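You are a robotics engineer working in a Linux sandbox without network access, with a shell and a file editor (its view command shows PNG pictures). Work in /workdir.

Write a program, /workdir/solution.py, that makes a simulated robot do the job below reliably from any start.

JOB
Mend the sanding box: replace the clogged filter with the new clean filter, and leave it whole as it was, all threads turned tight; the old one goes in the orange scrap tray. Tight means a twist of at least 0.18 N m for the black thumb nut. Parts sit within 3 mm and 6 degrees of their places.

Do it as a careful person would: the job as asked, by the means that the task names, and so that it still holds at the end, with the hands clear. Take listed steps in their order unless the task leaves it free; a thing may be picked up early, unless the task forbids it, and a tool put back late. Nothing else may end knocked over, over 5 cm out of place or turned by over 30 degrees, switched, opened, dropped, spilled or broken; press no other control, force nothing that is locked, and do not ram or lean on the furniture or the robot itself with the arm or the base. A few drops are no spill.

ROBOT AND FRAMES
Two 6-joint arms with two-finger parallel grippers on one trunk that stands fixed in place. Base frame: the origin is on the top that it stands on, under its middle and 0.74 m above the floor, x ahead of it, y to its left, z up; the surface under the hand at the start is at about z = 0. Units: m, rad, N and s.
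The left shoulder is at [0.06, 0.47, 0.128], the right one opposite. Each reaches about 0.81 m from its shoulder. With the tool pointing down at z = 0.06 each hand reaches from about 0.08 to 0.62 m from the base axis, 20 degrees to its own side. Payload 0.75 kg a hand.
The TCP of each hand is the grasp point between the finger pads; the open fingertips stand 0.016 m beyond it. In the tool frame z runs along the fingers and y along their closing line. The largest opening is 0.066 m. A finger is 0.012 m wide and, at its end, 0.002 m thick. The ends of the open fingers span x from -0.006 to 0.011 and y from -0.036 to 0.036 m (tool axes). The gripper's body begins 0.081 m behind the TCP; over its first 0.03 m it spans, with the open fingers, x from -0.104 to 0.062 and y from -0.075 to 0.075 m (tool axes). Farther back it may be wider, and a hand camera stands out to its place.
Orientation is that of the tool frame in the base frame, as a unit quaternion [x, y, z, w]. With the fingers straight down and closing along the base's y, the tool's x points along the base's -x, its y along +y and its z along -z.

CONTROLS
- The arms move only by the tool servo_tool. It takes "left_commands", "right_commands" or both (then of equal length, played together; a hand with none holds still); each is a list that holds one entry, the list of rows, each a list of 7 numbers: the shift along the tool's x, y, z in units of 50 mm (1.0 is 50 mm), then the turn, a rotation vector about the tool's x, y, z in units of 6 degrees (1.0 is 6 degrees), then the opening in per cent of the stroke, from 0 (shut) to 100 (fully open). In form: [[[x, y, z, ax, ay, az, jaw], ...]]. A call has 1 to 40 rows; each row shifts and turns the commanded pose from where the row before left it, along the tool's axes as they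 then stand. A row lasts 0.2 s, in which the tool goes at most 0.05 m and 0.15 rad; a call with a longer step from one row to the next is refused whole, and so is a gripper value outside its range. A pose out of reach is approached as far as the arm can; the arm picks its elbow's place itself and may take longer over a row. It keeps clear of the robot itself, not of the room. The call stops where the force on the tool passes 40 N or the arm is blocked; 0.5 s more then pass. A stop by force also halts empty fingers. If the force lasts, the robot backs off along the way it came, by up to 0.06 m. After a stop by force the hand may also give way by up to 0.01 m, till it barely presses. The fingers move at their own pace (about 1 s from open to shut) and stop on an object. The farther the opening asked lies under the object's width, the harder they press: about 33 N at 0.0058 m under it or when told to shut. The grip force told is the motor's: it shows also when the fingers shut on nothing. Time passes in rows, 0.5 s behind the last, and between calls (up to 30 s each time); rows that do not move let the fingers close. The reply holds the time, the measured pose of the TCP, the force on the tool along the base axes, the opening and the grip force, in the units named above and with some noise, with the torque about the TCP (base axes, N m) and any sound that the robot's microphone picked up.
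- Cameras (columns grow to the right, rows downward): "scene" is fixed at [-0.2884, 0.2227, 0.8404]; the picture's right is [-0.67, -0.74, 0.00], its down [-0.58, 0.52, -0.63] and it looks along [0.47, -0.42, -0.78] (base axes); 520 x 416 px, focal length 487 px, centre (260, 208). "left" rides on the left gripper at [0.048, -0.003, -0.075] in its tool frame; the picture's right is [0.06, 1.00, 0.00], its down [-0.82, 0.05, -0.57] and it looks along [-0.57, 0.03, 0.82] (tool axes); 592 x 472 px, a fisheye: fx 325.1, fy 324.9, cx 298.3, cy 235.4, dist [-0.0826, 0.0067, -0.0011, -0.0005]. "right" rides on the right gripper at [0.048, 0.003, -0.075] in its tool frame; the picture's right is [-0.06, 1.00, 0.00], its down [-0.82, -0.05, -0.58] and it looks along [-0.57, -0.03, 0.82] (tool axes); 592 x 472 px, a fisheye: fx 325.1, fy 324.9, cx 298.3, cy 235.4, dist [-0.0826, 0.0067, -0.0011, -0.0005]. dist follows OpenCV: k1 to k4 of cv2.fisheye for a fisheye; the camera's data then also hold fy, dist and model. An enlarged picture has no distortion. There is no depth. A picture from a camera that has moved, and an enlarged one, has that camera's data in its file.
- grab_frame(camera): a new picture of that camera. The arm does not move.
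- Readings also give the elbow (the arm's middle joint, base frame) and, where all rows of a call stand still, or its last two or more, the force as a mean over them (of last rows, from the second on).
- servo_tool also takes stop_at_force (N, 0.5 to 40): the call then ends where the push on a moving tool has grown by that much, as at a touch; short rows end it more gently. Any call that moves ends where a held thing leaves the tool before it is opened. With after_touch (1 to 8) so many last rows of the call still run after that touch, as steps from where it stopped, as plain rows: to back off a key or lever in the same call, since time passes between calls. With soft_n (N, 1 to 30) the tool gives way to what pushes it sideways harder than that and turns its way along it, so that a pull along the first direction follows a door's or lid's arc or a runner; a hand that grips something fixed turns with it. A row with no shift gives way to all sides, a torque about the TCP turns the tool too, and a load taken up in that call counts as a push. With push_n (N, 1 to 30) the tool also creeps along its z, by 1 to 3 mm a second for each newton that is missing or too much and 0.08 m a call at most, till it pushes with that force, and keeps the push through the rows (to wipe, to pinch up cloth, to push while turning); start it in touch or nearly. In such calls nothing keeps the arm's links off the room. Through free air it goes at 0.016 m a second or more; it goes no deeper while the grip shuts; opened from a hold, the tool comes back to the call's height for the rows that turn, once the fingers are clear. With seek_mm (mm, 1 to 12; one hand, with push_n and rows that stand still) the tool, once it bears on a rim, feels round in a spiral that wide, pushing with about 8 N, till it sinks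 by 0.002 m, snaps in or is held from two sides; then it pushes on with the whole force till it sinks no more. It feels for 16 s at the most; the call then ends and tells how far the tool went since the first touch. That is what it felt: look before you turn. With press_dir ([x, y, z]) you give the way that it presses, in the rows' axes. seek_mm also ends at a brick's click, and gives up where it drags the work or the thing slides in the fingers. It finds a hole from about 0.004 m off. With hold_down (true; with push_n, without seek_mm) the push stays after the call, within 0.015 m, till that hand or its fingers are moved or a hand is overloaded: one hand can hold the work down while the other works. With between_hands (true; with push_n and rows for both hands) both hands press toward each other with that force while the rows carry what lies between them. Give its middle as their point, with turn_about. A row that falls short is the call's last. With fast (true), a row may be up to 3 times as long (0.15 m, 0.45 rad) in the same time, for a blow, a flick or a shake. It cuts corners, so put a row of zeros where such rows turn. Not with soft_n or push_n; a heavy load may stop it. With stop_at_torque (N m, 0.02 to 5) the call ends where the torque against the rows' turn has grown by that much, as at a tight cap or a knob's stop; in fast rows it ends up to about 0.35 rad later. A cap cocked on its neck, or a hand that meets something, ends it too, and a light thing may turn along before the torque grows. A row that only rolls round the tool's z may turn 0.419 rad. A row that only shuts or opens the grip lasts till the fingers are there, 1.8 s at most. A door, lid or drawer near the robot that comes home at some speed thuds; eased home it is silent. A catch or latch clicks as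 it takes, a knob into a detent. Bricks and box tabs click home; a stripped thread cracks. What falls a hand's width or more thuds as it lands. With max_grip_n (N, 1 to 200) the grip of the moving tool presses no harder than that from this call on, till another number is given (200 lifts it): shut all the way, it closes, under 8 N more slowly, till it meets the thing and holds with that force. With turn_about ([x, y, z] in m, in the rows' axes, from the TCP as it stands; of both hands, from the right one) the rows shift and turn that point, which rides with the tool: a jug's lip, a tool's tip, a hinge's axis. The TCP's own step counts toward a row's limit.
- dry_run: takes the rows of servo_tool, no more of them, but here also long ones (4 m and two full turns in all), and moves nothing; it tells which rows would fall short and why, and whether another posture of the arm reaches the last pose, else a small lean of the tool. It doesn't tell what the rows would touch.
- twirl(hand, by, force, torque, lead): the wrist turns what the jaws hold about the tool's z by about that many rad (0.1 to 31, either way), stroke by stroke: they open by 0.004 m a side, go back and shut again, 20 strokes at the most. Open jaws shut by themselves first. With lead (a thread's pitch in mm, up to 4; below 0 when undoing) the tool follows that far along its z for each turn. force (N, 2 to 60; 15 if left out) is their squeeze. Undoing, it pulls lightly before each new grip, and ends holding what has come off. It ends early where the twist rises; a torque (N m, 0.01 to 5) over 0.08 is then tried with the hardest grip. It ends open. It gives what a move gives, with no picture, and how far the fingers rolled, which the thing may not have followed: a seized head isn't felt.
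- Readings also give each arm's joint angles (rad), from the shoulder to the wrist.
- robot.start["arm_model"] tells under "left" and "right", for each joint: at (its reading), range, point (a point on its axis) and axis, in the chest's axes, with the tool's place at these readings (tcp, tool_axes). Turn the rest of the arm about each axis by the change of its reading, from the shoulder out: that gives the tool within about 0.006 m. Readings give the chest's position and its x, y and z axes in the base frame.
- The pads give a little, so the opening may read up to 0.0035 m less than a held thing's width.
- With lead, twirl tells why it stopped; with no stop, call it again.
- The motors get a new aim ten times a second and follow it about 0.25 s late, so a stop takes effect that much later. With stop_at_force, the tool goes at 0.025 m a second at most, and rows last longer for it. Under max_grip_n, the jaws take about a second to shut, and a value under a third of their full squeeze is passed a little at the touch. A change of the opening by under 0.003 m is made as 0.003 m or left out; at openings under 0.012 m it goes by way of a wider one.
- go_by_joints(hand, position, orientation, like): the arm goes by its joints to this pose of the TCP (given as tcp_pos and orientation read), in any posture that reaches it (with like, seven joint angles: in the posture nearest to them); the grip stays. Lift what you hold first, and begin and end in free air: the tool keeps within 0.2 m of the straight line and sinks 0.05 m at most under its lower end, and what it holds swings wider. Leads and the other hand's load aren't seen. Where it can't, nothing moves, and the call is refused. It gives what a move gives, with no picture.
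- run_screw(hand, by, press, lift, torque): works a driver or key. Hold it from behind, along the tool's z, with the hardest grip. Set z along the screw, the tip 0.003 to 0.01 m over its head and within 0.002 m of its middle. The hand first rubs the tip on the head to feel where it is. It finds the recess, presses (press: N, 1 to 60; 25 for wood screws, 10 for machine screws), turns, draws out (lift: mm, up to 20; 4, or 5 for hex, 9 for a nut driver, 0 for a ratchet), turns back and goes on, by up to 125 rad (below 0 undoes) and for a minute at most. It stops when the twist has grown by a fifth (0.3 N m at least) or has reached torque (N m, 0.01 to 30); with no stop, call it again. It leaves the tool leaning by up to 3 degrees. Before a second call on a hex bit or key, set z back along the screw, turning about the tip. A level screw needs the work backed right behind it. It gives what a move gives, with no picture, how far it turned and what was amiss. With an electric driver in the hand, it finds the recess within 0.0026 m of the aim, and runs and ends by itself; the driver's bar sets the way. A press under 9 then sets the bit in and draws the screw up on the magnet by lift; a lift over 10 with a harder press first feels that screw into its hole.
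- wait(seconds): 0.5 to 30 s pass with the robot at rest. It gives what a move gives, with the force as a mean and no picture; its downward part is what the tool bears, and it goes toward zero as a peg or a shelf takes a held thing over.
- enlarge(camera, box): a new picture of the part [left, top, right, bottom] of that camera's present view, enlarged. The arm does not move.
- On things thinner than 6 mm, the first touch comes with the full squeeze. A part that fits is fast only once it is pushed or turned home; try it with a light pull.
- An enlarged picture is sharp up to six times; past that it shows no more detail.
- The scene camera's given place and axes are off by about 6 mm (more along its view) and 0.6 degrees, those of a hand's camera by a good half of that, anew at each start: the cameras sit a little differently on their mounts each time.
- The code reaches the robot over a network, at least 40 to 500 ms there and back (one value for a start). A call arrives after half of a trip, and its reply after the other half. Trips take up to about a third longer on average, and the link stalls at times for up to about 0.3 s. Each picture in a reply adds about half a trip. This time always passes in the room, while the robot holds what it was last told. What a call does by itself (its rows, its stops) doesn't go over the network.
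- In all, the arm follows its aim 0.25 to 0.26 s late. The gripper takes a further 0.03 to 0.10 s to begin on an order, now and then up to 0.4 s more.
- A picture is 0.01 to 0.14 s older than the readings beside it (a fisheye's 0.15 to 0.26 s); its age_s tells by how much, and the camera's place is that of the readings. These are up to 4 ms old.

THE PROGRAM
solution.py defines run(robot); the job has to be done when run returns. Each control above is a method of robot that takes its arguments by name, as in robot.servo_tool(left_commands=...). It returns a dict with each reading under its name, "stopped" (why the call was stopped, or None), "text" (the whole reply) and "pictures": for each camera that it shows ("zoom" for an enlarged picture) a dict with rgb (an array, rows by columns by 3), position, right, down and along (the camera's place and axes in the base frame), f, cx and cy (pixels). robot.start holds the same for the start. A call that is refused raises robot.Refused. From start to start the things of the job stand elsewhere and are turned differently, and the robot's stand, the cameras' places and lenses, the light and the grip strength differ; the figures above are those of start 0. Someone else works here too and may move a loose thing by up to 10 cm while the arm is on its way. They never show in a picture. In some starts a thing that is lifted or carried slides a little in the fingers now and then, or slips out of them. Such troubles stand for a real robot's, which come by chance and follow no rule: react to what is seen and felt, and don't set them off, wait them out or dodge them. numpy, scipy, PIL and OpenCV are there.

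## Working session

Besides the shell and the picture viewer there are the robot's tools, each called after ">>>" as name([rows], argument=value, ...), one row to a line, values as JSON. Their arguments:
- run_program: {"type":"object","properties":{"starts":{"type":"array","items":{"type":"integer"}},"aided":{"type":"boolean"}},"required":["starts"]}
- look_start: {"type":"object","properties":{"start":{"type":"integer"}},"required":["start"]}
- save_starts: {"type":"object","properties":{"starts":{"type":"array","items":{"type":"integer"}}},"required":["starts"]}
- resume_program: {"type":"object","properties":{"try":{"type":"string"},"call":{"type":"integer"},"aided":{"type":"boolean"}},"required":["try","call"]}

Start 0 reads:
clock: 0.0
left_tcp_pos: [0.29, 0.0201, 0.2486]
left_orientation: [0.0, 1.0, 0.007, -0.003]
left_wrist_force: [0.4, 0.6, -0.2]
left_moment: [-0.01, 0.01, -0.01]
left_opening: 0.0659
left_finger_force: 0.1
left_joint angles: [1.1, 0.682, 0.0, 0.457, 0.0, 2.016, 1.096]
left_elbow: [0.167, 0.2597, 0.323]
right_tcp_pos: [0.4161, -0.3847, 0.2515]
right_orientation: [-0.002, 1.0, -0.002, -0.004]
right_wrist_force: [0.1, -0.5, 0.7]
right_moment: [-0.02, 0.0, -0.01]
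right_opening: 0.0659
right_finger_force: 0.1
right_joint angles: [0.236, 0.031, 0.0, 1.456, -0.002, 1.663, 0.232]
right_elbow: [0.127, -0.454, 0.4261]
chest position: [0.0001, -0.0, 0.128]
chest axes: [[1.0, 0.0004, 0.0], [-0.0004, 1.0, 0.0], [0.0, 0.0, 1.0]]
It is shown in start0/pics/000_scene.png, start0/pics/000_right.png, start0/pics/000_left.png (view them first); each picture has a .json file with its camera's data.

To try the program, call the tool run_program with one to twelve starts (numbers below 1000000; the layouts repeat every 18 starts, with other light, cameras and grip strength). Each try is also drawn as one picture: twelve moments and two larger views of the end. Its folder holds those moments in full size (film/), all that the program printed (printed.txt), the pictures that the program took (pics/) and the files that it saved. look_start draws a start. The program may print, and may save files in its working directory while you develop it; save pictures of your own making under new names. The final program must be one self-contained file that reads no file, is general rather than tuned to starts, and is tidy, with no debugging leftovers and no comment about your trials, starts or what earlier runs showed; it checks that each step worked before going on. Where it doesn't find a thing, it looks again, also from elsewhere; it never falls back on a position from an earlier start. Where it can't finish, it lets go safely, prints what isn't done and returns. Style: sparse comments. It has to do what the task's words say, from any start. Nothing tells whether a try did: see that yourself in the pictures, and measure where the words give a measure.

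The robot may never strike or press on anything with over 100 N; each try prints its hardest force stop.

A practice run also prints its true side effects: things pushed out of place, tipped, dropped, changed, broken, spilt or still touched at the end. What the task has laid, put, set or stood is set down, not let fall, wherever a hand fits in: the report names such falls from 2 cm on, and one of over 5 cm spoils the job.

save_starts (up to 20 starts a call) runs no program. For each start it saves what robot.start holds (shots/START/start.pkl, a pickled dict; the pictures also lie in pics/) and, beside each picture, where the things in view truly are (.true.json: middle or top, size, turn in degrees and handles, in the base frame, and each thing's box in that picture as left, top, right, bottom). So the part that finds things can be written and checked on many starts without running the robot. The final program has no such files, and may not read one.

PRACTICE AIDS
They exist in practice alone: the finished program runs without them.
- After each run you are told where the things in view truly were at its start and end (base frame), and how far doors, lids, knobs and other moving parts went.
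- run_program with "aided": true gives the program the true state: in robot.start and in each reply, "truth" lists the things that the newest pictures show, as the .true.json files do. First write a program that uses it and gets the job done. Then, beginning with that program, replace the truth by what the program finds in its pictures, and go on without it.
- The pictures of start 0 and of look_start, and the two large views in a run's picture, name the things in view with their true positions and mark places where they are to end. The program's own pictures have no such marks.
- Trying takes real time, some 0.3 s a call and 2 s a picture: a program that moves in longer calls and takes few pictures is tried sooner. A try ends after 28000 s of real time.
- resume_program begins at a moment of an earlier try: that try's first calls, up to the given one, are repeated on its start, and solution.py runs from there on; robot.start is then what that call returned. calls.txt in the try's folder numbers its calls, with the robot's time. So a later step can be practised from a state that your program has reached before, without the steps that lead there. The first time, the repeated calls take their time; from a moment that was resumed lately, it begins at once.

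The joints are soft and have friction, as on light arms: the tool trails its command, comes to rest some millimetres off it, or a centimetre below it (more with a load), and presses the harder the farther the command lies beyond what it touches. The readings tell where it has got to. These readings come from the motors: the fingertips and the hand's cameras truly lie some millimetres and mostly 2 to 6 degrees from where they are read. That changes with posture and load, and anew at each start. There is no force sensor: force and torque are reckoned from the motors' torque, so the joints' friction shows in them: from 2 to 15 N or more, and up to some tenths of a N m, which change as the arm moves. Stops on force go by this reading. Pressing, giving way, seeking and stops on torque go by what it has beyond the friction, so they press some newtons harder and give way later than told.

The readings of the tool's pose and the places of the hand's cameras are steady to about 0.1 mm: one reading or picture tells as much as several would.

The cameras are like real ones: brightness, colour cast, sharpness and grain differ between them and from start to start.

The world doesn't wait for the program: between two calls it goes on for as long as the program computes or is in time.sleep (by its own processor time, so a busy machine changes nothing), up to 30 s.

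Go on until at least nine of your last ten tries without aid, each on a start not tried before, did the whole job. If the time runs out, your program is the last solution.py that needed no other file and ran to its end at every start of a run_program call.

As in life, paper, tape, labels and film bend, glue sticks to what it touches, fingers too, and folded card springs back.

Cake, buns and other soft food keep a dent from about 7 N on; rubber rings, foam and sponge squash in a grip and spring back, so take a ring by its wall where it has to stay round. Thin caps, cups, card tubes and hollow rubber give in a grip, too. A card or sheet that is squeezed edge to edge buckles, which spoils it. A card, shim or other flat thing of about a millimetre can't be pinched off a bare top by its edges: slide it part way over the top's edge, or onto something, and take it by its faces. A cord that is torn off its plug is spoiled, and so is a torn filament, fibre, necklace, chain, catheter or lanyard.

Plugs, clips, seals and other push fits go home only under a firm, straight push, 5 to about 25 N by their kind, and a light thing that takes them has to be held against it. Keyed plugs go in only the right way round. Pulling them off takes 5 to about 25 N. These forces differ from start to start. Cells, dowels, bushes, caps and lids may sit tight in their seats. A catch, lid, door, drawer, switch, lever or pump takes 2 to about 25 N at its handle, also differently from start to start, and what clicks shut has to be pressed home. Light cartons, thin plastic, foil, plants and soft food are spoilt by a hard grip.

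```bash
cd /workdir; ls -laR . | head -50; for f in start0/pics/*.json; do echo $f; cat $f; echo; done; nproc; free -g; python3 -V
```

```text
.:
total 16
drwxr-xr-x  4 agent agent 4096 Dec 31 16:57 .
drwxr-xr-x 22 root  root  4096 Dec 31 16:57 ..
drwxr-xr-x  2 agent agent 4096 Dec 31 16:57 pics
drwxr-xr-x  3 agent agent 4096 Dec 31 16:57 start0

./pics:
total 8
drwxr-xr-x 2 agent agent 4096 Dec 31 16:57 .
drwxr-xr-x 4 agent agent 4096 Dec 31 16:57 ..

./start0:
total 12
drwxr-xr-x 3 agent agent 4096 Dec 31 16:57 .
drwxr-xr-x 4 agent agent 4096 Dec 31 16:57 ..
drwxr-xr-x 2 agent agent 4096 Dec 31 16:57 pics

./start0/pics:
total 1144
drwxr-xr-x 2 agent agent   4096 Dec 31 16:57 .
drwxr-xr-x 3 agent agent   4096 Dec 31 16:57 ..
-rw-r--r-- 1 agent agent    275 Jan  1  1970 000_left.json
-rw-r--r-- 1 agent agent 441984 Jan  1  1970 000_left.png
-rw-r--r-- 1 agent agent    277 Jan  1  1970 000_right.json
-rw-r--r-- 1 agent agent 329565 Jan  1  1970 000_right.png
-rw-r--r-- 1 agent agent    199 Jan  1  1970 000_scene.json
-rw-r--r-- 1 agent agent 373734 Jan  1  1970 000_scene.png
start0/pics/000_left.json
{"position": [0.2427, 0.0164, 0.3225], "right": [-0.0591, 0.9981, 0.012], "down": [0.8194, 0.0416, 0.5717], "along": [0.5702, 0.0436, -0.8204], "f": 325.1, "cx": 298.3, "cy": 235.4, "fy": 324.9, "dist": [-0.0826, 0.0067, -0.0011, -0.0005], "model": "fisheye", "age_s": 0.218}
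start0/pics/000_right.json
{"position": [0.3684, -0.3818, 0.3263], "right": [0.0564, 0.9984, -0.0064], "down": [0.8205, -0.0427, 0.57], "along": [0.5688, -0.0374, -0.8216], "f": 325.1, "cx": 298.3, "cy": 235.4, "fy": 324.9, "dist": [-0.0826, 0.0067, -0.0011, -0.0005], "model": "fisheye", "age_s": 0.182}
start0/pics/000_scene.json
{"position": [-0.2884, 0.2227, 0.8404], "right": [-0.6692, -0.7431, 0.0], "down": [-0.579, 0.5215, -0.6267], "along": [0.4657, -0.4194, -0.7793], "f": 487.1, "cx": 260.0, "cy": 208.0, "age_s": 0.066}
2
               total        used        free      shared  buff/cache   available
Mem:               3           0           3           0           0           3
Swap:              0           0           0
Python 3.13.15
```

View /workdir/start0/pics/000_scene.png

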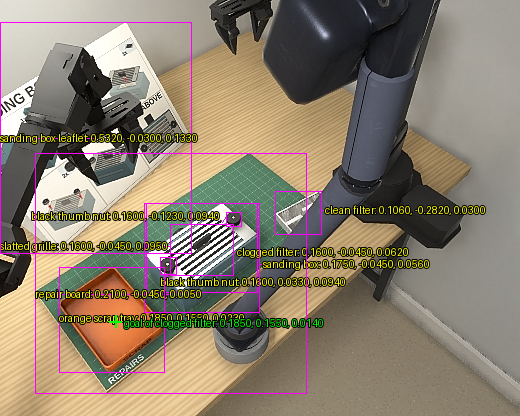

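View /workdir/start0/pics/000_right.png

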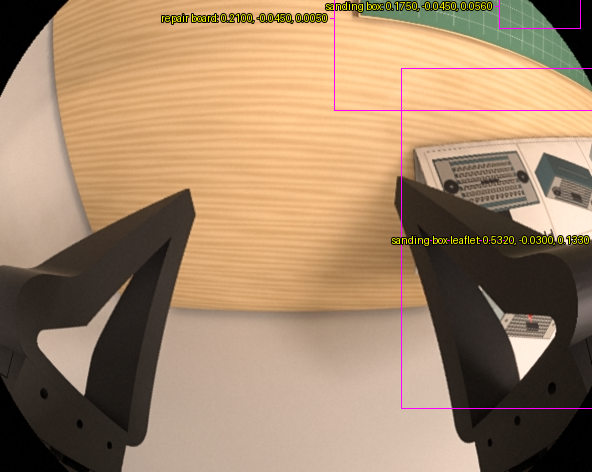

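View /workdir/start0/pics/000_left.png

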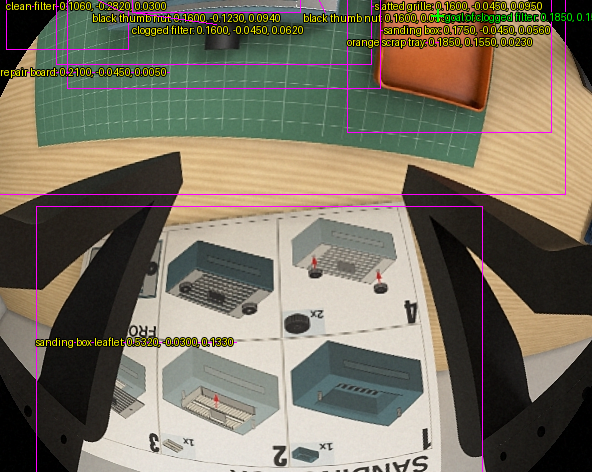

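>>> save_starts(starts=[0,1,2,3,4,5,6,7,8,9,10,11,12,13,14,15,16,17])

```text
shots/0: start.pkl, pics/000_scene.true.json, pics/000_right.true.json, pics/000_left.true.json
shots/1: start.pkl, pics/000_scene.true.json, pics/000_right.true.json, pics/000_left.true.json
shots/2: start.pkl, pics/000_scene.true.json, pics/000_right.true.json, pics/000_left.true.json
shots/3: start.pkl, pics/000_scene.true.json, pics/000_right.true.json, pics/000_left.true.json
shots/4: start.pkl, pics/000_scene.true.json, pics/000_right.true.json, pics/000_left.true.json
shots/5: start.pkl, pics/000_scene.true.json, pics/000_right.true.json, pics/000_left.true.json
shots/6: start.pkl, pics/000_scene.true.json, pics/000_right.true.json, pics/000_left.true.json
shots/7: start.pkl, pics/000_scene.true.json, pics/000_right.true.json, pics/000_left.true.json
shots/8: start.pkl, pics/000_scene.true.json, pics/000_right.true.json, pics/000_left.true.json
shots/9: start.pkl, pics/000_scene.true.json, pics/000_right.true.json, pics/000_left.true.json
shots/10: start.pkl, pics/000_scene.true.json, pics/000_right.true.json, pics/000_left.true.json
shots/11: start.pkl, pics/000_scene.true.json, pics/000_right.true.json, pics/000_left.true.json
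shots/12: start.pkl, pics/000_scene.true.json, pics/000_right.true.json, pics/000_left.true.json
shots/13: start.pkl, pics/000_scene.true.json, pics/000_right.true.json, pics/000_left.true.json
shots/14: start.pkl, pics/000_scene.true.json, pics/000_right.true.json, pics/000_left.true.json
shots/15: start.pkl, pics/000_scene.true.json, pics/000_right.true.json, pics/000_left.true.json
shots/16: start.pkl, pics/000_scene.true.json, pics/000_right.true.json, pics/000_left.true.json
shots/17: start.pkl, pics/000_scene.true.json, pics/000_right.true.json, pics/000_left.true.json
```

```bash
cd /workdir; ls -R shots/0; for f in shots/0/pics/*.true.json; do echo $f; cat $f; echo; done; python3 -c "
import pickle
d=pickle.load(open('shots/0/start.pkl','rb'))
for k,v in d.items():
    if k=='pictures':
        for c,p in v.items(): print(c,{a:(b.shape if a=='rgb' else b) for a,b in p.items()})
    else: print(k,':',v)
"; pip list 2>/dev/null
```

```text
shots/0:
pics
start.pkl

shots/0/pics:
000_left.json
000_left.png
000_left.true.json
000_right.json
000_right.png
000_right.true.json
000_scene.json
000_scene.png
000_scene.true.json
shots/0/pics/000_left.true.json
{"time_s": 0.0, "things": [{"name": "clean filter", "centre": [0.106, -0.282, 0.03], "size": [0.118, 0.07, 0.039], "yaw": -99.0, "tilt": 0, "foot_top_z": [0.01, 0.049], "box": [6, -63, 128, 49]}, {"name": "slatted grille", "centre": [0.16, -0.045, 0.095], "size": [0.184, 0.104, 0.021], "yaw": -90.0, "tilt": 0, "foot_top_z": [0.084, 0.105], "box": [56, -95, 371, 64]}, {"name": "black thumb nut", "centre": [0.16, 0.033, 0.094], "size": [0.028, 0.028, 0.015], "yaw": -90.0, "tilt": 0, "foot_top_z": [0.087, 0.102], "box": [303, -66, 348, -32]}, {"name": "black thumb nut", "centre": [0.16, -0.123, 0.094], "size": [0.028, 0.028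, 0.015], "yaw": -90.0, "tilt": 0, "foot_top_z": [0.087, 0.102], "box": [92, -55, 154, -3]}, {"name": "clogged filter", "centre": [0.16, -0.045, 0.062], "size": [0.118, 0.07, 0.039], "yaw": -90.0, "tilt": 0, "foot_top_z": [0.042, 0.081], "box": [132, -74, 300, 12]}, {"name": "scrap tray", "top": [0.185, 0.155, 0.014], "size": [0.114, 0.164], "yaw": -90.0}, {"name": "sanding box", "centre": [0.175, -0.045, 0.056], "size": [0.188, 0.142, 0.091], "yaw": -90.0, "tilt": 0, "foot_top_z": [0.01, 0.101], "box": [67, -94, 380, 88]}, {"name": "repair board", "centre": [0.21, -0.045, 0.005], "size": [0.56, 0.26, 0.01], "yaw": -90.0, "tilt": 0, "foot_top_z": [0.0, 0.01], "box": [-15, -55, 565, 194]}, {"name": "orange scrap tray", "centre": [0.185, 0.155, 0.023], "size": [0.12, 0.17, 0.025], "yaw": -90.0, "tilt": 0, "foot_top_z": [0.01, 0.035], "box": [347, -68, 551, 132]}, {"name": "sanding box leaflet", "centre": [0.532, -0.03, 0.133], "size": [0.42, 0.193, 0.265], "yaw": -78.0, "tilt": 0, "foot_top_z": [0.0, 0.265], "box": [36, 206, 482, 478]}]}
shots/0/pics/000_right.true.json
{"time_s": 0.0, "things": [{"name": "clean filter", "centre": [0.106, -0.282, 0.03], "size": [0.118, 0.07, 0.039], "yaw": -99.0, "tilt": 0, "foot_top_z": [0.01, 0.049]}, {"name": "slatted grille", "centre": [0.16, -0.045, 0.095], "size": [0.184, 0.104, 0.021], "yaw": -90.0, "tilt": 0, "foot_top_z": [0.084, 0.105]}, {"name": "black thumb nut", "centre": [0.16, 0.033, 0.094], "size": [0.028, 0.028, 0.015], "yaw": -90.0, "tilt": 0, "foot_top_z": [0.087, 0.102]}, {"name": "black thumb nut", "centre": [0.16, -0.123, 0.094], "size": [0.028, 0.028, 0.015], "yaw": -90.0, "tilt": 0, "foot_top_z": [0.087, 0.102]}, {"name": "clogged filter", "centre": [0.16, -0.045, 0.062], "size": [0.118, 0.07, 0.039], "yaw": -90.0,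 "tilt": 0, "foot_top_z": [0.042, 0.081]}, {"name": "scrap tray", "top": [0.185, 0.155, 0.014], "size": [0.114, 0.164], "yaw": -90.0}, {"name": "sanding box", "centre": [0.175, -0.045, 0.056], "size": [0.188, 0.142, 0.091], "yaw": -90.0, "tilt": 0, "foot_top_z": [0.01, 0.101], "box": [499, -49, 580, 28]}, {"name": "repair board", "centre": [0.21, -0.045, 0.005], "size": [0.56, 0.26, 0.01], "yaw": -90.0, "tilt": 0, "foot_top_z": [0.0, 0.01], "box": [334, -95, 613, 110]}, {"name": "orange scrap tray", "centre": [0.185, 0.155, 0.023], "size": [0.12, 0.17, 0.025], "yaw": -90.0, "tilt": 0, "foot_top_z": [0.01, 0.035]}, {"name": "sanding box leaflet", "centre": [0.532, -0.03, 0.133], "size": [0.42, 0.193, 0.265], "yaw": -78.0, "tilt": 0, "foot_top_z": [0.0, 0.265], "box": [401, 68, 621, 408]}]}
shots/0/pics/000_scene.true.json
{"time_s": 0.0, "things": [{"name": "clean filter", "centre": [0.106, -0.282, 0.03], "size": [0.118, 0.07, 0.039], "yaw": -99.0, "tilt": 0, "foot_top_z": [0.01, 0.049], "box": [275, 191, 321, 234]}, {"name": "slatted grille", "centre": [0.16, -0.045, 0.095], "size": [0.184, 0.104, 0.021], "yaw": -90.0, "tilt": 0, "foot_top_z": [0.084, 0.105], "box": [146, 203, 257, 292]}, {"name": "black thumb nut", "centre": [0.16, 0.033, 0.094], "size": [0.028, 0.028, 0.015], "yaw": -90.0, "tilt": 0, "foot_top_z": [0.087, 0.102], "box": [160, 257, 176, 274]}, {"name": "black thumb nut", "centre": [0.16, -0.123, 0.094], "size": [0.028, 0.028, 0.015], "yaw": -90.0, "tilt": 0, "foot_top_z": [0.087, 0.102], "box": [226, 212, 241, 226]}, {"name": "clogged filter", "centre": [0.16, -0.045, 0.062], "size": [0.118, 0.07, 0.039], "yaw": -90.0, "tilt": 0, "foot_top_z": [0.042, 0.081], "box": [170, 224, 233, 275]}, {"name": "scrap tray", "top": [0.185, 0.155, 0.014], "size": [0.114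, 0.164], "yaw": -90.0}, {"name": "sanding box", "centre": [0.175, -0.045, 0.056], "size": [0.188, 0.142, 0.091], "yaw": -90.0, "tilt": 0, "foot_top_z": [0.01, 0.101], "box": [144, 203, 259, 312]}, {"name": "repair board", "centre": [0.21, -0.045, 0.005], "size": [0.56, 0.26, 0.01], "yaw": -90.0, "tilt": 0, "foot_top_z": [0.0, 0.01], "box": [35, 153, 306, 393]}, {"name": "orange scrap tray", "centre": [0.185, 0.155, 0.023], "size": [0.12, 0.17, 0.025], "yaw": -90.0, "tilt": 0, "foot_top_z": [0.01, 0.035], "box": [59, 267, 164, 372]}, {"name": "sanding box leaflet", "centre": [0.532, -0.03, 0.133], "size": [0.42, 0.193, 0.265], "yaw": -78.0, "tilt": 0, "foot_top_z": [0.0, 0.265], "box": [0, 22, 191, 253]}]}
stopped : None
text : clock: 0.0
left_tcp_pos: [0.29, 0.0201, 0.2486]
left_orientation: [0.0, 1.0, 0.007, -0.003]
left_wrist_force: [0.4, 0.6, -0.2]
left_moment: [-0.01, 0.01, -0.01]
left_opening: 0.0659
left_finger_force: 0.1
left_joint angles: [1.1, 0.682, 0.0, 0.457, 0.0, 2.016, 1.096]
left_elbow: [0.167, 0.2597, 0.323]
right_tcp_pos: [0.4161, -0.3847, 0.2515]
right_orientation: [-0.002, 1.0, -0.002, -0.004]
right_wrist_force: [0.1, -0.5, 0.7]
right_moment: [-0.02, 0.0, -0.01]
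right_opening: 0.0659
right_finger_force: 0.1
right_joint angles: [0.236, 0.031, 0.0, 1.456, -0.002, 1.663, 0.232]
right_elbow: [0.127, -0.454, 0.4261]
chest position: [0.0001, -0.0, 0.128]
chest axes: [[1.0, 0.0004, 0.0], [-0.0004, 1.0, 0.0], [0.0, 0.0, 1.0]]
clock : 0.0
left_tcp_pos : [0.29, 0.0201, 0.2486]
left_orientation : [0.0, 1.0, 0.007, -0.003]
left_wrist_force : [0.4, 0.6, -0.2]
left_moment : [-0.01, 0.01, -0.01]
left_opening : 0.0659
left_finger_force : 0.1
left_joint angles : [1.1, 0.682, 0.0, 0.457, 0.0, 2.016, 1.096]
left_elbow : [0.167, 0.2597, 0.323]
right_tcp_pos : [0.4161, -0.3847, 0.2515]
right_orientation : [-0.002, 1.0, -0.002, -0.004]
right_wrist_force : [0.1, -0.5, 0.7]
right_moment : [-0.02, 0.0, -0.01]
right_opening : 0.0659
right_finger_force : 0.1
right_joint angles : [0.236, 0.031, 0.0, 1.456, -0.002, 1.663, 0.232]
right_elbow : [0.127, -0.454, 0.4261]
chest position : [0.0001, -0.0, 0.128]
chest axes : [[1.0, 0.0004, 0.0], [-0.0004, 1.0, 0.0], [0.0, 0.0, 1.0]]
scene {'position': array([-0.2884,  0.2227,  0.8404]), 'right': array([-0.6692, -0.7431,  0.    ]), 'down': array([-0.579 ,  0.5215, -0.6267]), 'along': array([ 0.4657, -0.4194, -0.7793]), 'f': 487.1, 'cx': 260.0, 'cy': 208.0, 'age_s': 0.066, 'rgb': (416, 520, 3)}
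right {'position': array([ 0.3684, -0.3818,  0.3263]), 'right': array([ 0.0564,  0.9984, -0.0064]), 'down': array([ 0.8205, -0.0427,  0.57  ]), 'along': array([ 0.5688, -0.0374, -0.8216]), 'f': 325.1, 'cx': 298.3, 'cy': 235.4, 'fy': 324.9, 'dist': array([-0.0826,  0.0067, -0.0011, -0.0005]), 'model': 'fisheye', 'age_s': 0.182, 'rgb': (472, 592, 3)}
left {'position': array([0.2427, 0.0164, 0.3225]), 'right': array([-0.0591,  0.9981,  0.012 ]), 'down': array([0.8194, 0.0416, 0.5717]), 'along': array([ 0.5702,  0.0436, -0.8204]), 'f': 325.1, 'cx': 298.3, 'cy': 235.4, 'fy': 324.9, 'dist': array([-0.0826,  0.0067, -0.0011, -0.0005]), 'model': 'fisheye', 'age_s': 0.218, 'rgb': (472, 592, 3)}
arm_model : {'left': {'at': [1.09886, 0.68312, 0.00017, 0.45763, -0.00087, 2.01586, 1.09694], 'range': [[-3.05433, 3.05433], [-1.81514, 1.22173], [0.0, 0.0], [0.03491, 3.10669], [-3.05433, 3.05433], [-1.8326, 2.19911], [-3.05433, 3.05433]], 'point': [[0.06, 0.47, -0.048], [0.06, 0.47, 0.0], [0.06, 0.47, 0.0], [0.1671, 0.2602, 0.1951], [0.2497, 0.0983, 0.2785], [0.2911, 0.0173, 0.3202], [0.2904, 0.0188, 0.2155]], 'axis': [[0.0, 0.0, -1.0], [0.8907, 0.4546, 0.0], [0.0, 0.0, 0.0], [0.8907, 0.4546, 0.0], [-0.4133, 0.8096, -0.4169], [0.8905, 0.4549, 0.0007], [0.0062, -0.0137, 0.9999]], 'slides': [False, False, False, False, False, False, False], 'tcp': [0.2899, 0.0201, 0.1205], 'tool_axes': [[-1.0, 0.0007, 0.0054], [0.0008, 0.9999, 0.0137], [-0.0054, 0.0137, -0.9999]]}, 'right': {'at': [0.23579, 0.03089, 0.0, 1.45613, -0.00227, 1.66295, 0.23178], 'range': [[-3.05433, 3.05433], [-1.81514, 1.22173], [0.0, 0.0], [0.03491, 3.10669], [-3.05433, 3.05433], [-1.8326, 2.19911], [-3.05433, 3.05433]], 'point': [[0.06, -0.47, -0.048], [0.06, -0.47, 0.0], [0.06, -0.47, 0.0], [0.1269, -0.4539, 0.2981], [0.3207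, -0.4074, 0.3148], [0.4175, -0.3841, 0.3232], [0.4167, -0.3845, 0.2184]], 'axis': [[0.0, 0.0, 1.0], [-0.2337, 0.9723, 0.0], [0.0, 0.0, 0.0], [-0.2337, 0.9723, 0.0], [0.9689, 0.2329, 0.0838], [-0.2335, 0.9724, -0.0023], [-0.0076, -0.0041, -1.0]], 'slides': [False, False, False, False, False, False, False], 'tcp': [0.4161, -0.3849, 0.1235], 'tool_axes': [[-1.0, -0.0031, 0.0068], [-0.0031, 1.0, -0.0041], [-0.0068, -0.0041, -1.0]]}}
```

```bash
cd /workdir; python3 -c "
import json,pickle,cv2,numpy as np
for s in range(18):
    t=json.load(open(f'shots/{s}/pics/000_scene.true.json'))
    d=pickle.load(open(f'shots/{s}/start.pkl','rb'))
    print('---',s,d['left_tcp_pos'],d['right_tcp_pos'],d['pictures']['scene']['position'],d['chest position'], d['arm_model']['left']['point'][1])
    for x in t['things']:
        print('   ',x['name'],x.get('centre',x.get('top')),x['size'],x['yaw'])
ims=[cv2.imread(f'shots/{s}/pics/000_scene.png') for s in range(18)]
for k in range(2):
    cv2.imwrite(f'/tmp/m{k}.png',np.vstack([np.hstack(ims[k*9+r*3:k*9+r*3+3]) for r in range(3)]))
"
```

```text
--- 0 [0.29, 0.0201, 0.2486] [0.4161, -0.3847, 0.2515] [-0.2884  0.2227  0.8404] [0.0001, -0.0, 0.128] [0.06, 0.47, 0.0]
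    clean filter [0.106, -0.282, 0.03] [0.118, 0.07, 0.039] -99.0
    slatted grille [0.16, -0.045, 0.095] [0.184, 0.104, 0.021] -90.0
    black thumb nut [0.16, 0.033, 0.094] [0.028, 0.028, 0.015] -90.0
    black thumb nut [0.16, -0.123, 0.094] [0.028, 0.028, 0.015] -90.0
    clogged filter [0.16, -0.045, 0.062] [0.118, 0.07, 0.039] -90.0
    scrap tray [0.185, 0.155, 0.014] [0.114, 0.164] -90.0
    sanding box [0.175, -0.045, 0.056] [0.188, 0.142, 0.091] -90.0
    repair board [0.21, -0.045, 0.005] [0.56, 0.26, 0.01] -90.0
    orange scrap tray [0.185, 0.155, 0.023] [0.12, 0.17, 0.025] -90.0
    sanding box leaflet [0.532, -0.03, 0.133] [0.42, 0.193, 0.265] -78.0
--- 1 [0.3136, 0.1648, 0.2508] [0.3161, -0.1602, 0.2507] [-0.1535  0.5936  1.1491] [0.0001, -0.0001, 0.128] [0.06, 0.47, 0.0]
    clean filter [0.163, -0.249, 0.03] [0.118, 0.07, 0.039] 36.0
    slatted grille [0.16, 0.005, 0.095] [0.184, 0.104, 0.021] -90.0
    black thumb nut [0.16, 0.083, 0.094] [0.028, 0.028, 0.015] -90.0
    black thumb nut [0.16, -0.073, 0.094] [0.028, 0.028, 0.015] -90.0
    clogged filter [0.16, 0.005, 0.062] [0.118, 0.07, 0.039] -90.0
    scrap tray [0.185, 0.205, 0.014] [0.114, 0.164] -90.0
    sanding box leaflet [0.482, 0.065, 0.133] [0.42, 0.193, 0.265] -92.0
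    orange scrap tray [0.185, 0.205, 0.023] [0.12, 0.17, 0.025] -90.0
    sanding box [0.175, 0.005, 0.056] [0.188, 0.142, 0.091] -90.0
    repair board [0.21, 0.005, 0.005] [0.56, 0.26, 0.01] -90.0
--- 2 [0.2891, 0.025, 0.2494] [0.3059, -0.285, 0.3331] [-0.1126  0.4126  0.7875] [-0.0, 0.0, 0.1281] [0.06, 0.47, 0.0]
    clean filter [0.095, -0.295, 0.03] [0.118, 0.07, 0.039] -145.0
    slatted grille [0.16, -0.045, 0.095] [0.184, 0.104, 0.021] -90.0
    black thumb nut [0.16, 0.033, 0.094] [0.028, 0.028, 0.015] -90.0
    black thumb nut [0.16, -0.123, 0.094] [0.028, 0.028, 0.015] -90.0
    clogged filter [0.16, -0.045, 0.062] [0.118, 0.07, 0.039] -90.0
    scrap tray [0.185, 0.155, 0.014] [0.114, 0.164] -90.0
    sanding box [0.175, -0.045, 0.056] [0.188, 0.142, 0.091] -90.0
    repair board [0.21, -0.045, 0.005] [0.56, 0.26, 0.01] -90.0
    orange scrap tray [0.185, 0.155, 0.023] [0.12, 0.17, 0.025] -90.0
    sanding box leaflet [0.52, -0.134, 0.133] [0.42, 0.193, 0.265] -102.0
--- 3 [0.2895, 0.0193, 0.2493] [0.2732, -0.2256, 0.3279] [-0.3575 -0.506   0.7164] [-0.0001, -0.0001, 0.1279] [0.06, 0.47, 0.0]
    clean filter [0.081, -0.223, 0.03] [0.118, 0.07, 0.039] 176.0
    slatted grille [0.16, -0.045, 0.095] [0.184, 0.104, 0.021] -90.0
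    black thumb nut [0.16, 0.033, 0.094] [0.028, 0.028, 0.015] -90.0
    black thumb nut [0.16, -0.123, 0.094] [0.028, 0.028, 0.015] -90.0
    clogged filter [0.16, -0.045, 0.062] [0.118, 0.07, 0.039] -90.0
    scrap tray [0.185, 0.155, 0.014] [0.114, 0.164] -90.0
    sanding box [0.175, -0.045, 0.056] [0.188, 0.142, 0.091] -90.0
    repair board [0.21, -0.045, 0.005] [0.56, 0.26, 0.01] -90.0
    sanding box leaflet [0.509, 0.057, 0.133] [0.42, 0.193, 0.265] -91.0
    orange scrap tray [0.185, 0.155, 0.023] [0.12, 0.17, 0.025] -90.0
--- 4 [0.3507, 0.054, 0.2493] [0.371, -0.385, 0.2518] [-0.1791 -0.4537  0.8705] [0.0001, 0.0001, 0.1281] [0.06, 0.47, 0.0]
    clean filter [0.124, -0.289, 0.03] [0.118, 0.07, 0.039] -55.0
    slatted grille [0.16, -0.045, 0.095] [0.184, 0.104, 0.021] -90.0
    black thumb nut [0.16, 0.033, 0.094] [0.028, 0.028, 0.015] -90.0
    black thumb nut [0.16, -0.123, 0.094] [0.028, 0.028, 0.015] -90.0
    clogged filter [0.16, -0.045, 0.062] [0.118, 0.07, 0.039] -90.0
    scrap tray [0.185, 0.155, 0.014] [0.114, 0.164] -90.0
    sanding box leaflet [0.498, -0.077, 0.133] [0.42, 0.193, 0.265] -88.0
    sanding box [0.175, -0.045, 0.056] [0.188, 0.142, 0.091] -90.0
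    repair board [0.21, -0.045, 0.005] [0.56, 0.26, 0.01] -90.0
    orange scrap tray [0.185, 0.155, 0.023] [0.12, 0.17, 0.025] -90.0
--- 5 [0.2898, 0.0204, 0.249] [0.3588, -0.3008, 0.2848] [-0.1764  0.2521  0.8659] [0.0001, 0.0, 0.1279] [0.06, 0.47, 0.0]
    clean filter [0.165, -0.328, 0.029] [0.118, 0.07, 0.039] -48.0
    slatted grille [0.16, -0.045, 0.095] [0.184, 0.104, 0.021] -90.0
    black thumb nut [0.16, 0.033, 0.094] [0.028, 0.028, 0.015] -90.0
    black thumb nut [0.16, -0.123, 0.094] [0.028, 0.028, 0.015] -90.0
    clogged filter [0.16, -0.045, 0.062] [0.118, 0.07, 0.039] -90.0
    scrap tray [0.185, 0.155, 0.014] [0.114, 0.164] -90.0
    sanding box [0.175, -0.045, 0.056] [0.188, 0.142, 0.091] -90.0
    repair board [0.21, -0.045, 0.005] [0.56, 0.26, 0.01] -90.0
    orange scrap tray [0.185, 0.155, 0.023] [0.12, 0.17, 0.025] -90.0
    sanding box leaflet [0.514, -0.126, 0.133] [0.42, 0.193, 0.265] -80.0
--- 6 [0.3969, 0.4699, 0.297] [0.278, -0.2194, 0.3017] [-0.2747 -0.5341  0.8168] [0.0, -0.0001, 0.1281] [0.06, 0.47, 0.0]
    clean filter [0.098, -0.294, 0.03] [0.118, 0.07, 0.039] 144.0
    slatted grille [0.16, -0.045, 0.095] [0.184, 0.104, 0.021] -90.0
    black thumb nut [0.16, 0.033, 0.094] [0.028, 0.028, 0.015] -90.0
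    black thumb nut [0.16, -0.123, 0.094] [0.028, 0.028, 0.015] -90.0
    clogged filter [0.16, -0.045, 0.062] [0.118, 0.07, 0.039] -90.0
    scrap tray [0.185, 0.155, 0.014] [0.114, 0.164] -90.0
    sanding box [0.175, -0.045, 0.056] [0.188, 0.142, 0.091] -90.0
    folded blue t-shirt [0.31, 0.653, 0.031] [0.215, 0.244, 0.021] -89.0
    repair board [0.21, -0.045, 0.005] [0.56, 0.26, 0.01] -90.0
    folded blue t-shirt [0.313, 0.657, 0.01] [0.215, 0.244, 0.021] -91.0
    sanding box leaflet [0.494, -0.038, 0.133] [0.42, 0.193, 0.265] -98.0
--- 7 [0.2884, 0.0346, 0.249] [0.3545, -0.3466, 0.2517] [-0.3769  0.3775  0.7064] [0.0001, 0.0001, 0.1279] [0.06, 0.47, 0.0]
    clean filter [0.083, -0.286, 0.03] [0.118, 0.07, 0.039] -15.0
    slatted grille [0.16, -0.045, 0.095] [0.184, 0.104, 0.021] -90.0
    black thumb nut [0.16, 0.033, 0.094] [0.028, 0.028, 0.015] -90.0
    black thumb nut [0.16, -0.123, 0.094] [0.028, 0.028, 0.015] -90.0
    clogged filter [0.16, -0.045, 0.062] [0.118, 0.07, 0.039] -90.0
    scrap tray [0.185, 0.155, 0.014] [0.114, 0.164] -90.0
    sanding box [0.175, -0.045, 0.056] [0.188, 0.142, 0.091] -90.0
    repair board [0.21, -0.045, 0.005] [0.56, 0.26, 0.01] -90.0
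    orange scrap tray [0.185, 0.155, 0.023] [0.12, 0.17, 0.025] -90.0
    sanding box leaflet [0.518, -0.08, 0.133] [0.42, 0.193, 0.265] -81.0
--- 8 [0.2881, 0.0345, 0.2485] [0.2845, -0.2112, 0.3113] [-0.1967 -0.1667  0.9837] [0.0, -0.0, 0.128] [0.06, 0.47, 0.0]
    clean filter [0.138, -0.323, 0.03] [0.118, 0.07, 0.039] -50.0
    slatted grille [0.16, -0.045, 0.095] [0.184, 0.104, 0.021] -90.0
    black thumb nut [0.16, 0.033, 0.094] [0.028, 0.028, 0.015] -90.0
    black thumb nut [0.16, -0.123, 0.094] [0.028, 0.028, 0.015] -90.0
    clogged filter [0.16, -0.045, 0.062] [0.118, 0.07, 0.039] -90.0
    scrap tray [0.185, 0.155, 0.014] [0.114, 0.164] -90.0
    sanding box [0.175, -0.045, 0.056] [0.188, 0.142, 0.091] -90.0
    sanding box leaflet [0.491, 0.037, 0.133] [0.42, 0.193, 0.265] -91.0
    repair board [0.21, -0.045, 0.005] [0.56, 0.26, 0.01] -90.0
    orange scrap tray [0.185, 0.155, 0.023] [0.12, 0.17, 0.025] -90.0
--- 9 [0.2882, 0.0362, 0.2494] [0.2805, -0.3106, 0.3462] [-0.1754  0.5993  1.1423] [-0.0, 0.0002, 0.128] [0.06, 0.47, 0.0]
    clean filter [0.114, -0.312, 0.03] [0.118, 0.07, 0.039] -40.0
    slatted grille [0.16, -0.045, 0.095] [0.184, 0.104, 0.021] -90.0
    black thumb nut [0.16, 0.033, 0.094] [0.028, 0.028, 0.015] -90.0
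    black thumb nut [0.16, -0.123, 0.094] [0.028, 0.028, 0.015] -90.0
    clogged filter [0.16, -0.045, 0.062] [0.118, 0.07, 0.039] -90.0
    scrap tray [0.185, 0.155, 0.014] [0.114, 0.164] -90.0
    sanding box [0.175, -0.045, 0.056] [0.188, 0.142, 0.091] -90.0
    repair board [0.21, -0.045, 0.005] [0.56, 0.26, 0.01] -90.0
    orange scrap tray [0.185, 0.155, 0.023] [0.12, 0.17, 0.025] -90.0
    sanding box leaflet [0.526, -0.003, 0.133] [0.42, 0.193, 0.265] -99.0
--- 10 [0.2888, 0.0336, 0.249] [0.2904, -0.2027, 0.2999] [-0.2363 -0.5286  0.7531] [0.0, 0.0, 0.128] [0.06, 0.47, 0.0]
    clean filter [0.184, -0.269, 0.03] [0.118, 0.07, 0.039] -145.0
    slatted grille [0.16, -0.045, 0.095] [0.184, 0.104, 0.021] -90.0
    black thumb nut [0.16, 0.033, 0.094] [0.028, 0.028, 0.015] -90.0
    black thumb nut [0.16, -0.123, 0.094] [0.028, 0.028, 0.015] -90.0
    clogged filter [0.16, -0.045, 0.062] [0.118, 0.07, 0.039] -90.0
    scrap tray [0.185, 0.155, 0.014] [0.114, 0.164] -90.0
    sanding box [0.175, -0.045, 0.056] [0.188, 0.142, 0.091] -90.0
    repair board [0.21, -0.045, 0.005] [0.56, 0.26, 0.01] -90.0
    sanding box leaflet [0.508, 0.012, 0.133] [0.42, 0.193, 0.265] -99.0
    orange scrap tray [0.185, 0.155, 0.023] [0.12, 0.17, 0.025] -90.0
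--- 11 [0.3471, 0.0745, 0.2492] [0.4036, -0.3822, 0.2506] [-0.2168  0.7371  0.9933] [0.0001, -0.0001, 0.1279] [0.06, 0.47, 0.0]
    clean filter [0.126, -0.231, 0.03] [0.118, 0.07, 0.039] 24.0
    slatted grille [0.16, -0.045, 0.095] [0.184, 0.104, 0.021] -90.0
    black thumb nut [0.16, 0.033, 0.094] [0.028, 0.028, 0.015] -90.0
    black thumb nut [0.16, -0.123, 0.094] [0.028, 0.028, 0.015] -90.0
    clogged filter [0.16, -0.045, 0.062] [0.118, 0.07, 0.039] -90.0
    scrap tray [0.185, 0.155, 0.014] [0.114, 0.164] -90.0
    sanding box leaflet [0.496, -0.017, 0.133] [0.42, 0.193, 0.265] -92.0
    orange scrap tray [0.185, 0.155, 0.023] [0.12, 0.17, 0.025] -90.0
    sanding box [0.175, -0.045, 0.056] [0.188, 0.142, 0.091] -90.0
    repair board [0.21, -0.045, 0.005] [0.56, 0.26, 0.01] -90.0
--- 12 [0.2901, 0.0175, 0.2493] [0.273, -0.2251, 0.3054] [-0.2212 -0.3426  0.8542] [-0.0001, 0.0, 0.128] [0.06, 0.47, 0.0]
    clean filter [0.081, -0.206, 0.03] [0.118, 0.07, 0.039] 166.0
    slatted grille [0.16, -0.045, 0.095] [0.184, 0.104, 0.021] -90.0
    black thumb nut [0.16, 0.033, 0.094] [0.028, 0.028, 0.015] -90.0
    black thumb nut [0.16, -0.123, 0.094] [0.028, 0.028, 0.015] -90.0
    clogged filter [0.16, -0.045, 0.062] [0.118, 0.07, 0.039] -90.0
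    scrap tray [0.185, 0.155, 0.014] [0.114, 0.164] -90.0
    sanding box [0.175, -0.045, 0.056] [0.188, 0.142, 0.091] -90.0
    repair board [0.21, -0.045, 0.005] [0.56, 0.26, 0.01] -90.0
    sanding box leaflet [0.499, -0.078, 0.133] [0.42, 0.193, 0.265] -97.0
    orange scrap tray [0.185, 0.155, 0.023] [0.12, 0.17, 0.025] -90.0
--- 13 [0.3244, 0.1432, 0.2506] [0.3172, -0.1571, 0.2503] [-0.1365 -0.4711  0.8918] [-0.0002, 0.0001, 0.1281] [0.06, 0.47, 0.0]
    clean filter [0.077, -0.198, 0.029] [0.118, 0.07, 0.039] -26.0
    slatted grille [0.16, 0.005, 0.095] [0.184, 0.104, 0.021] -90.0
    black thumb nut [0.16, 0.083, 0.094] [0.028, 0.028, 0.015] -90.0
    black thumb nut [0.16, -0.073, 0.094] [0.028, 0.028, 0.015] -90.0
    clogged filter [0.16, 0.005, 0.062] [0.118, 0.07, 0.039] -90.0
    scrap tray [0.185, 0.205, 0.014] [0.114, 0.164] -90.0
    sanding box leaflet [0.502, -0.101, 0.133] [0.42, 0.193, 0.265] -79.0
    orange scrap tray [0.185, 0.205, 0.023] [0.12, 0.17, 0.025] -90.0
    sanding box [0.175, 0.005, 0.056] [0.188, 0.142, 0.091] -90.0
    repair board [0.21, 0.005, 0.005] [0.56, 0.26, 0.01] -90.0
--- 14 [0.3489, 0.0654, 0.2492] [0.307, -0.2847, 0.2995] [-0.1874  0.235   0.8456] [-0.0, 0.0001, 0.1279] [0.06, 0.47, 0.0]
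    clean filter [0.199, -0.305, 0.03] [0.118, 0.07, 0.039] -78.0
    slatted grille [0.16, -0.045, 0.095] [0.184, 0.104, 0.021] -90.0
    black thumb nut [0.16, 0.033, 0.094] [0.028, 0.028, 0.015] -90.0
    black thumb nut [0.16, -0.123, 0.094] [0.028, 0.028, 0.015] -90.0
    clogged filter [0.16, -0.045, 0.062] [0.118, 0.07, 0.039] -90.0
    scrap tray [0.185, 0.155, 0.014] [0.114, 0.164] -90.0
    sanding box leaflet [0.512, -0.023, 0.133] [0.42, 0.193, 0.265] -83.0
    sanding box [0.175, -0.045, 0.056] [0.188, 0.142, 0.091] -90.0
    orange scrap tray [0.185, 0.155, 0.023] [0.12, 0.17, 0.025] -90.0
    repair board [0.21, -0.045, 0.005] [0.56, 0.26, 0.01] -90.0
--- 15 [0.2898, 0.0156, 0.2495] [0.2781, -0.2194, 0.3027] [-0.0864  0.2848  1.271 ] [-0.0, 0.0001, 0.1282] [0.06, 0.47, 0.0]
    clean filter [0.196, -0.301, 0.03] [0.118, 0.07, 0.039] -175.0
    slatted grille [0.16, -0.045, 0.095] [0.184, 0.104, 0.021] -90.0
    black thumb nut [0.16, 0.033, 0.094] [0.028, 0.028, 0.015] -90.0
    black thumb nut [0.16, -0.123, 0.094] [0.028, 0.028, 0.015] -90.0
    clogged filter [0.16, -0.045, 0.062] [0.118, 0.07, 0.039] -90.0
    scrap tray [0.185, 0.155, 0.014] [0.114, 0.164] -90.0
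    sanding box [0.175, -0.045, 0.056] [0.188, 0.142, 0.091] -90.0
    repair board [0.21, -0.045, 0.005] [0.56, 0.26, 0.01] -90.0
    orange scrap tray [0.185, 0.155, 0.023] [0.12, 0.17, 0.025] -90.0
    sanding box leaflet [0.524, -0.146, 0.133] [0.42, 0.193, 0.265] -98.0
--- 16 [0.2891, 0.0253, 0.2482] [0.3719, -0.3638, 0.2517] [-0.2343 -0.4788  0.8036] [0.0, 0.0, 0.128] [0.06, 0.47, 0.0]
    clean filter [0.167, -0.268, 0.03] [0.118, 0.07, 0.039] -44.0
    slatted grille [0.16, -0.045, 0.095] [0.184, 0.104, 0.021] -90.0
    black thumb nut [0.16, 0.033, 0.094] [0.028, 0.028, 0.015] -90.0
    black thumb nut [0.16, -0.123, 0.094] [0.028, 0.028, 0.015] -90.0
    clogged filter [0.16, -0.045, 0.062] [0.118, 0.07, 0.039] -90.0
    scrap tray [0.185, 0.155, 0.014] [0.114, 0.164] -90.0
    sanding box [0.175, -0.045, 0.056] [0.188, 0.142, 0.091] -90.0
    sanding box leaflet [0.474, -0.086, 0.133] [0.42, 0.193, 0.265] -92.0
    repair board [0.21, -0.045, 0.005] [0.56, 0.26, 0.01] -90.0
    orange scrap tray [0.185, 0.155, 0.023] [0.12, 0.17, 0.025] -90.0
--- 17 [0.3001, 0.4704, 0.3178] [0.3053, -0.2864, 0.3215] [-0.2074 -0.55    0.8183] [-0.0, 0.0, 0.128] [0.06, 0.47, 0.0]
    clean filter [0.106, -0.297, 0.03] [0.118, 0.07, 0.039] 138.0
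    slatted grille [0.16, -0.045, 0.095] [0.184, 0.104, 0.021] -90.0
    black thumb nut [0.16, 0.033, 0.094] [0.028, 0.028, 0.015] -90.0
    black thumb nut [0.16, -0.123, 0.094] [0.028, 0.028, 0.015] -90.0
    clogged filter [0.16, -0.045, 0.062] [0.118, 0.07, 0.039] -90.0
    scrap tray [0.185, 0.155, 0.014] [0.114, 0.164] -90.0
    folded blue t-shirt [0.31, 0.653, 0.031] [0.215, 0.244, 0.021] -89.0
    folded blue t-shirt [0.313, 0.657, 0.01] [0.215, 0.244, 0.021] -91.0
    sanding box [0.175, -0.045, 0.056] [0.188, 0.142, 0.091] -90.0
    repair board [0.21, -0.045, 0.005] [0.56, 0.26, 0.01] -90.0
```

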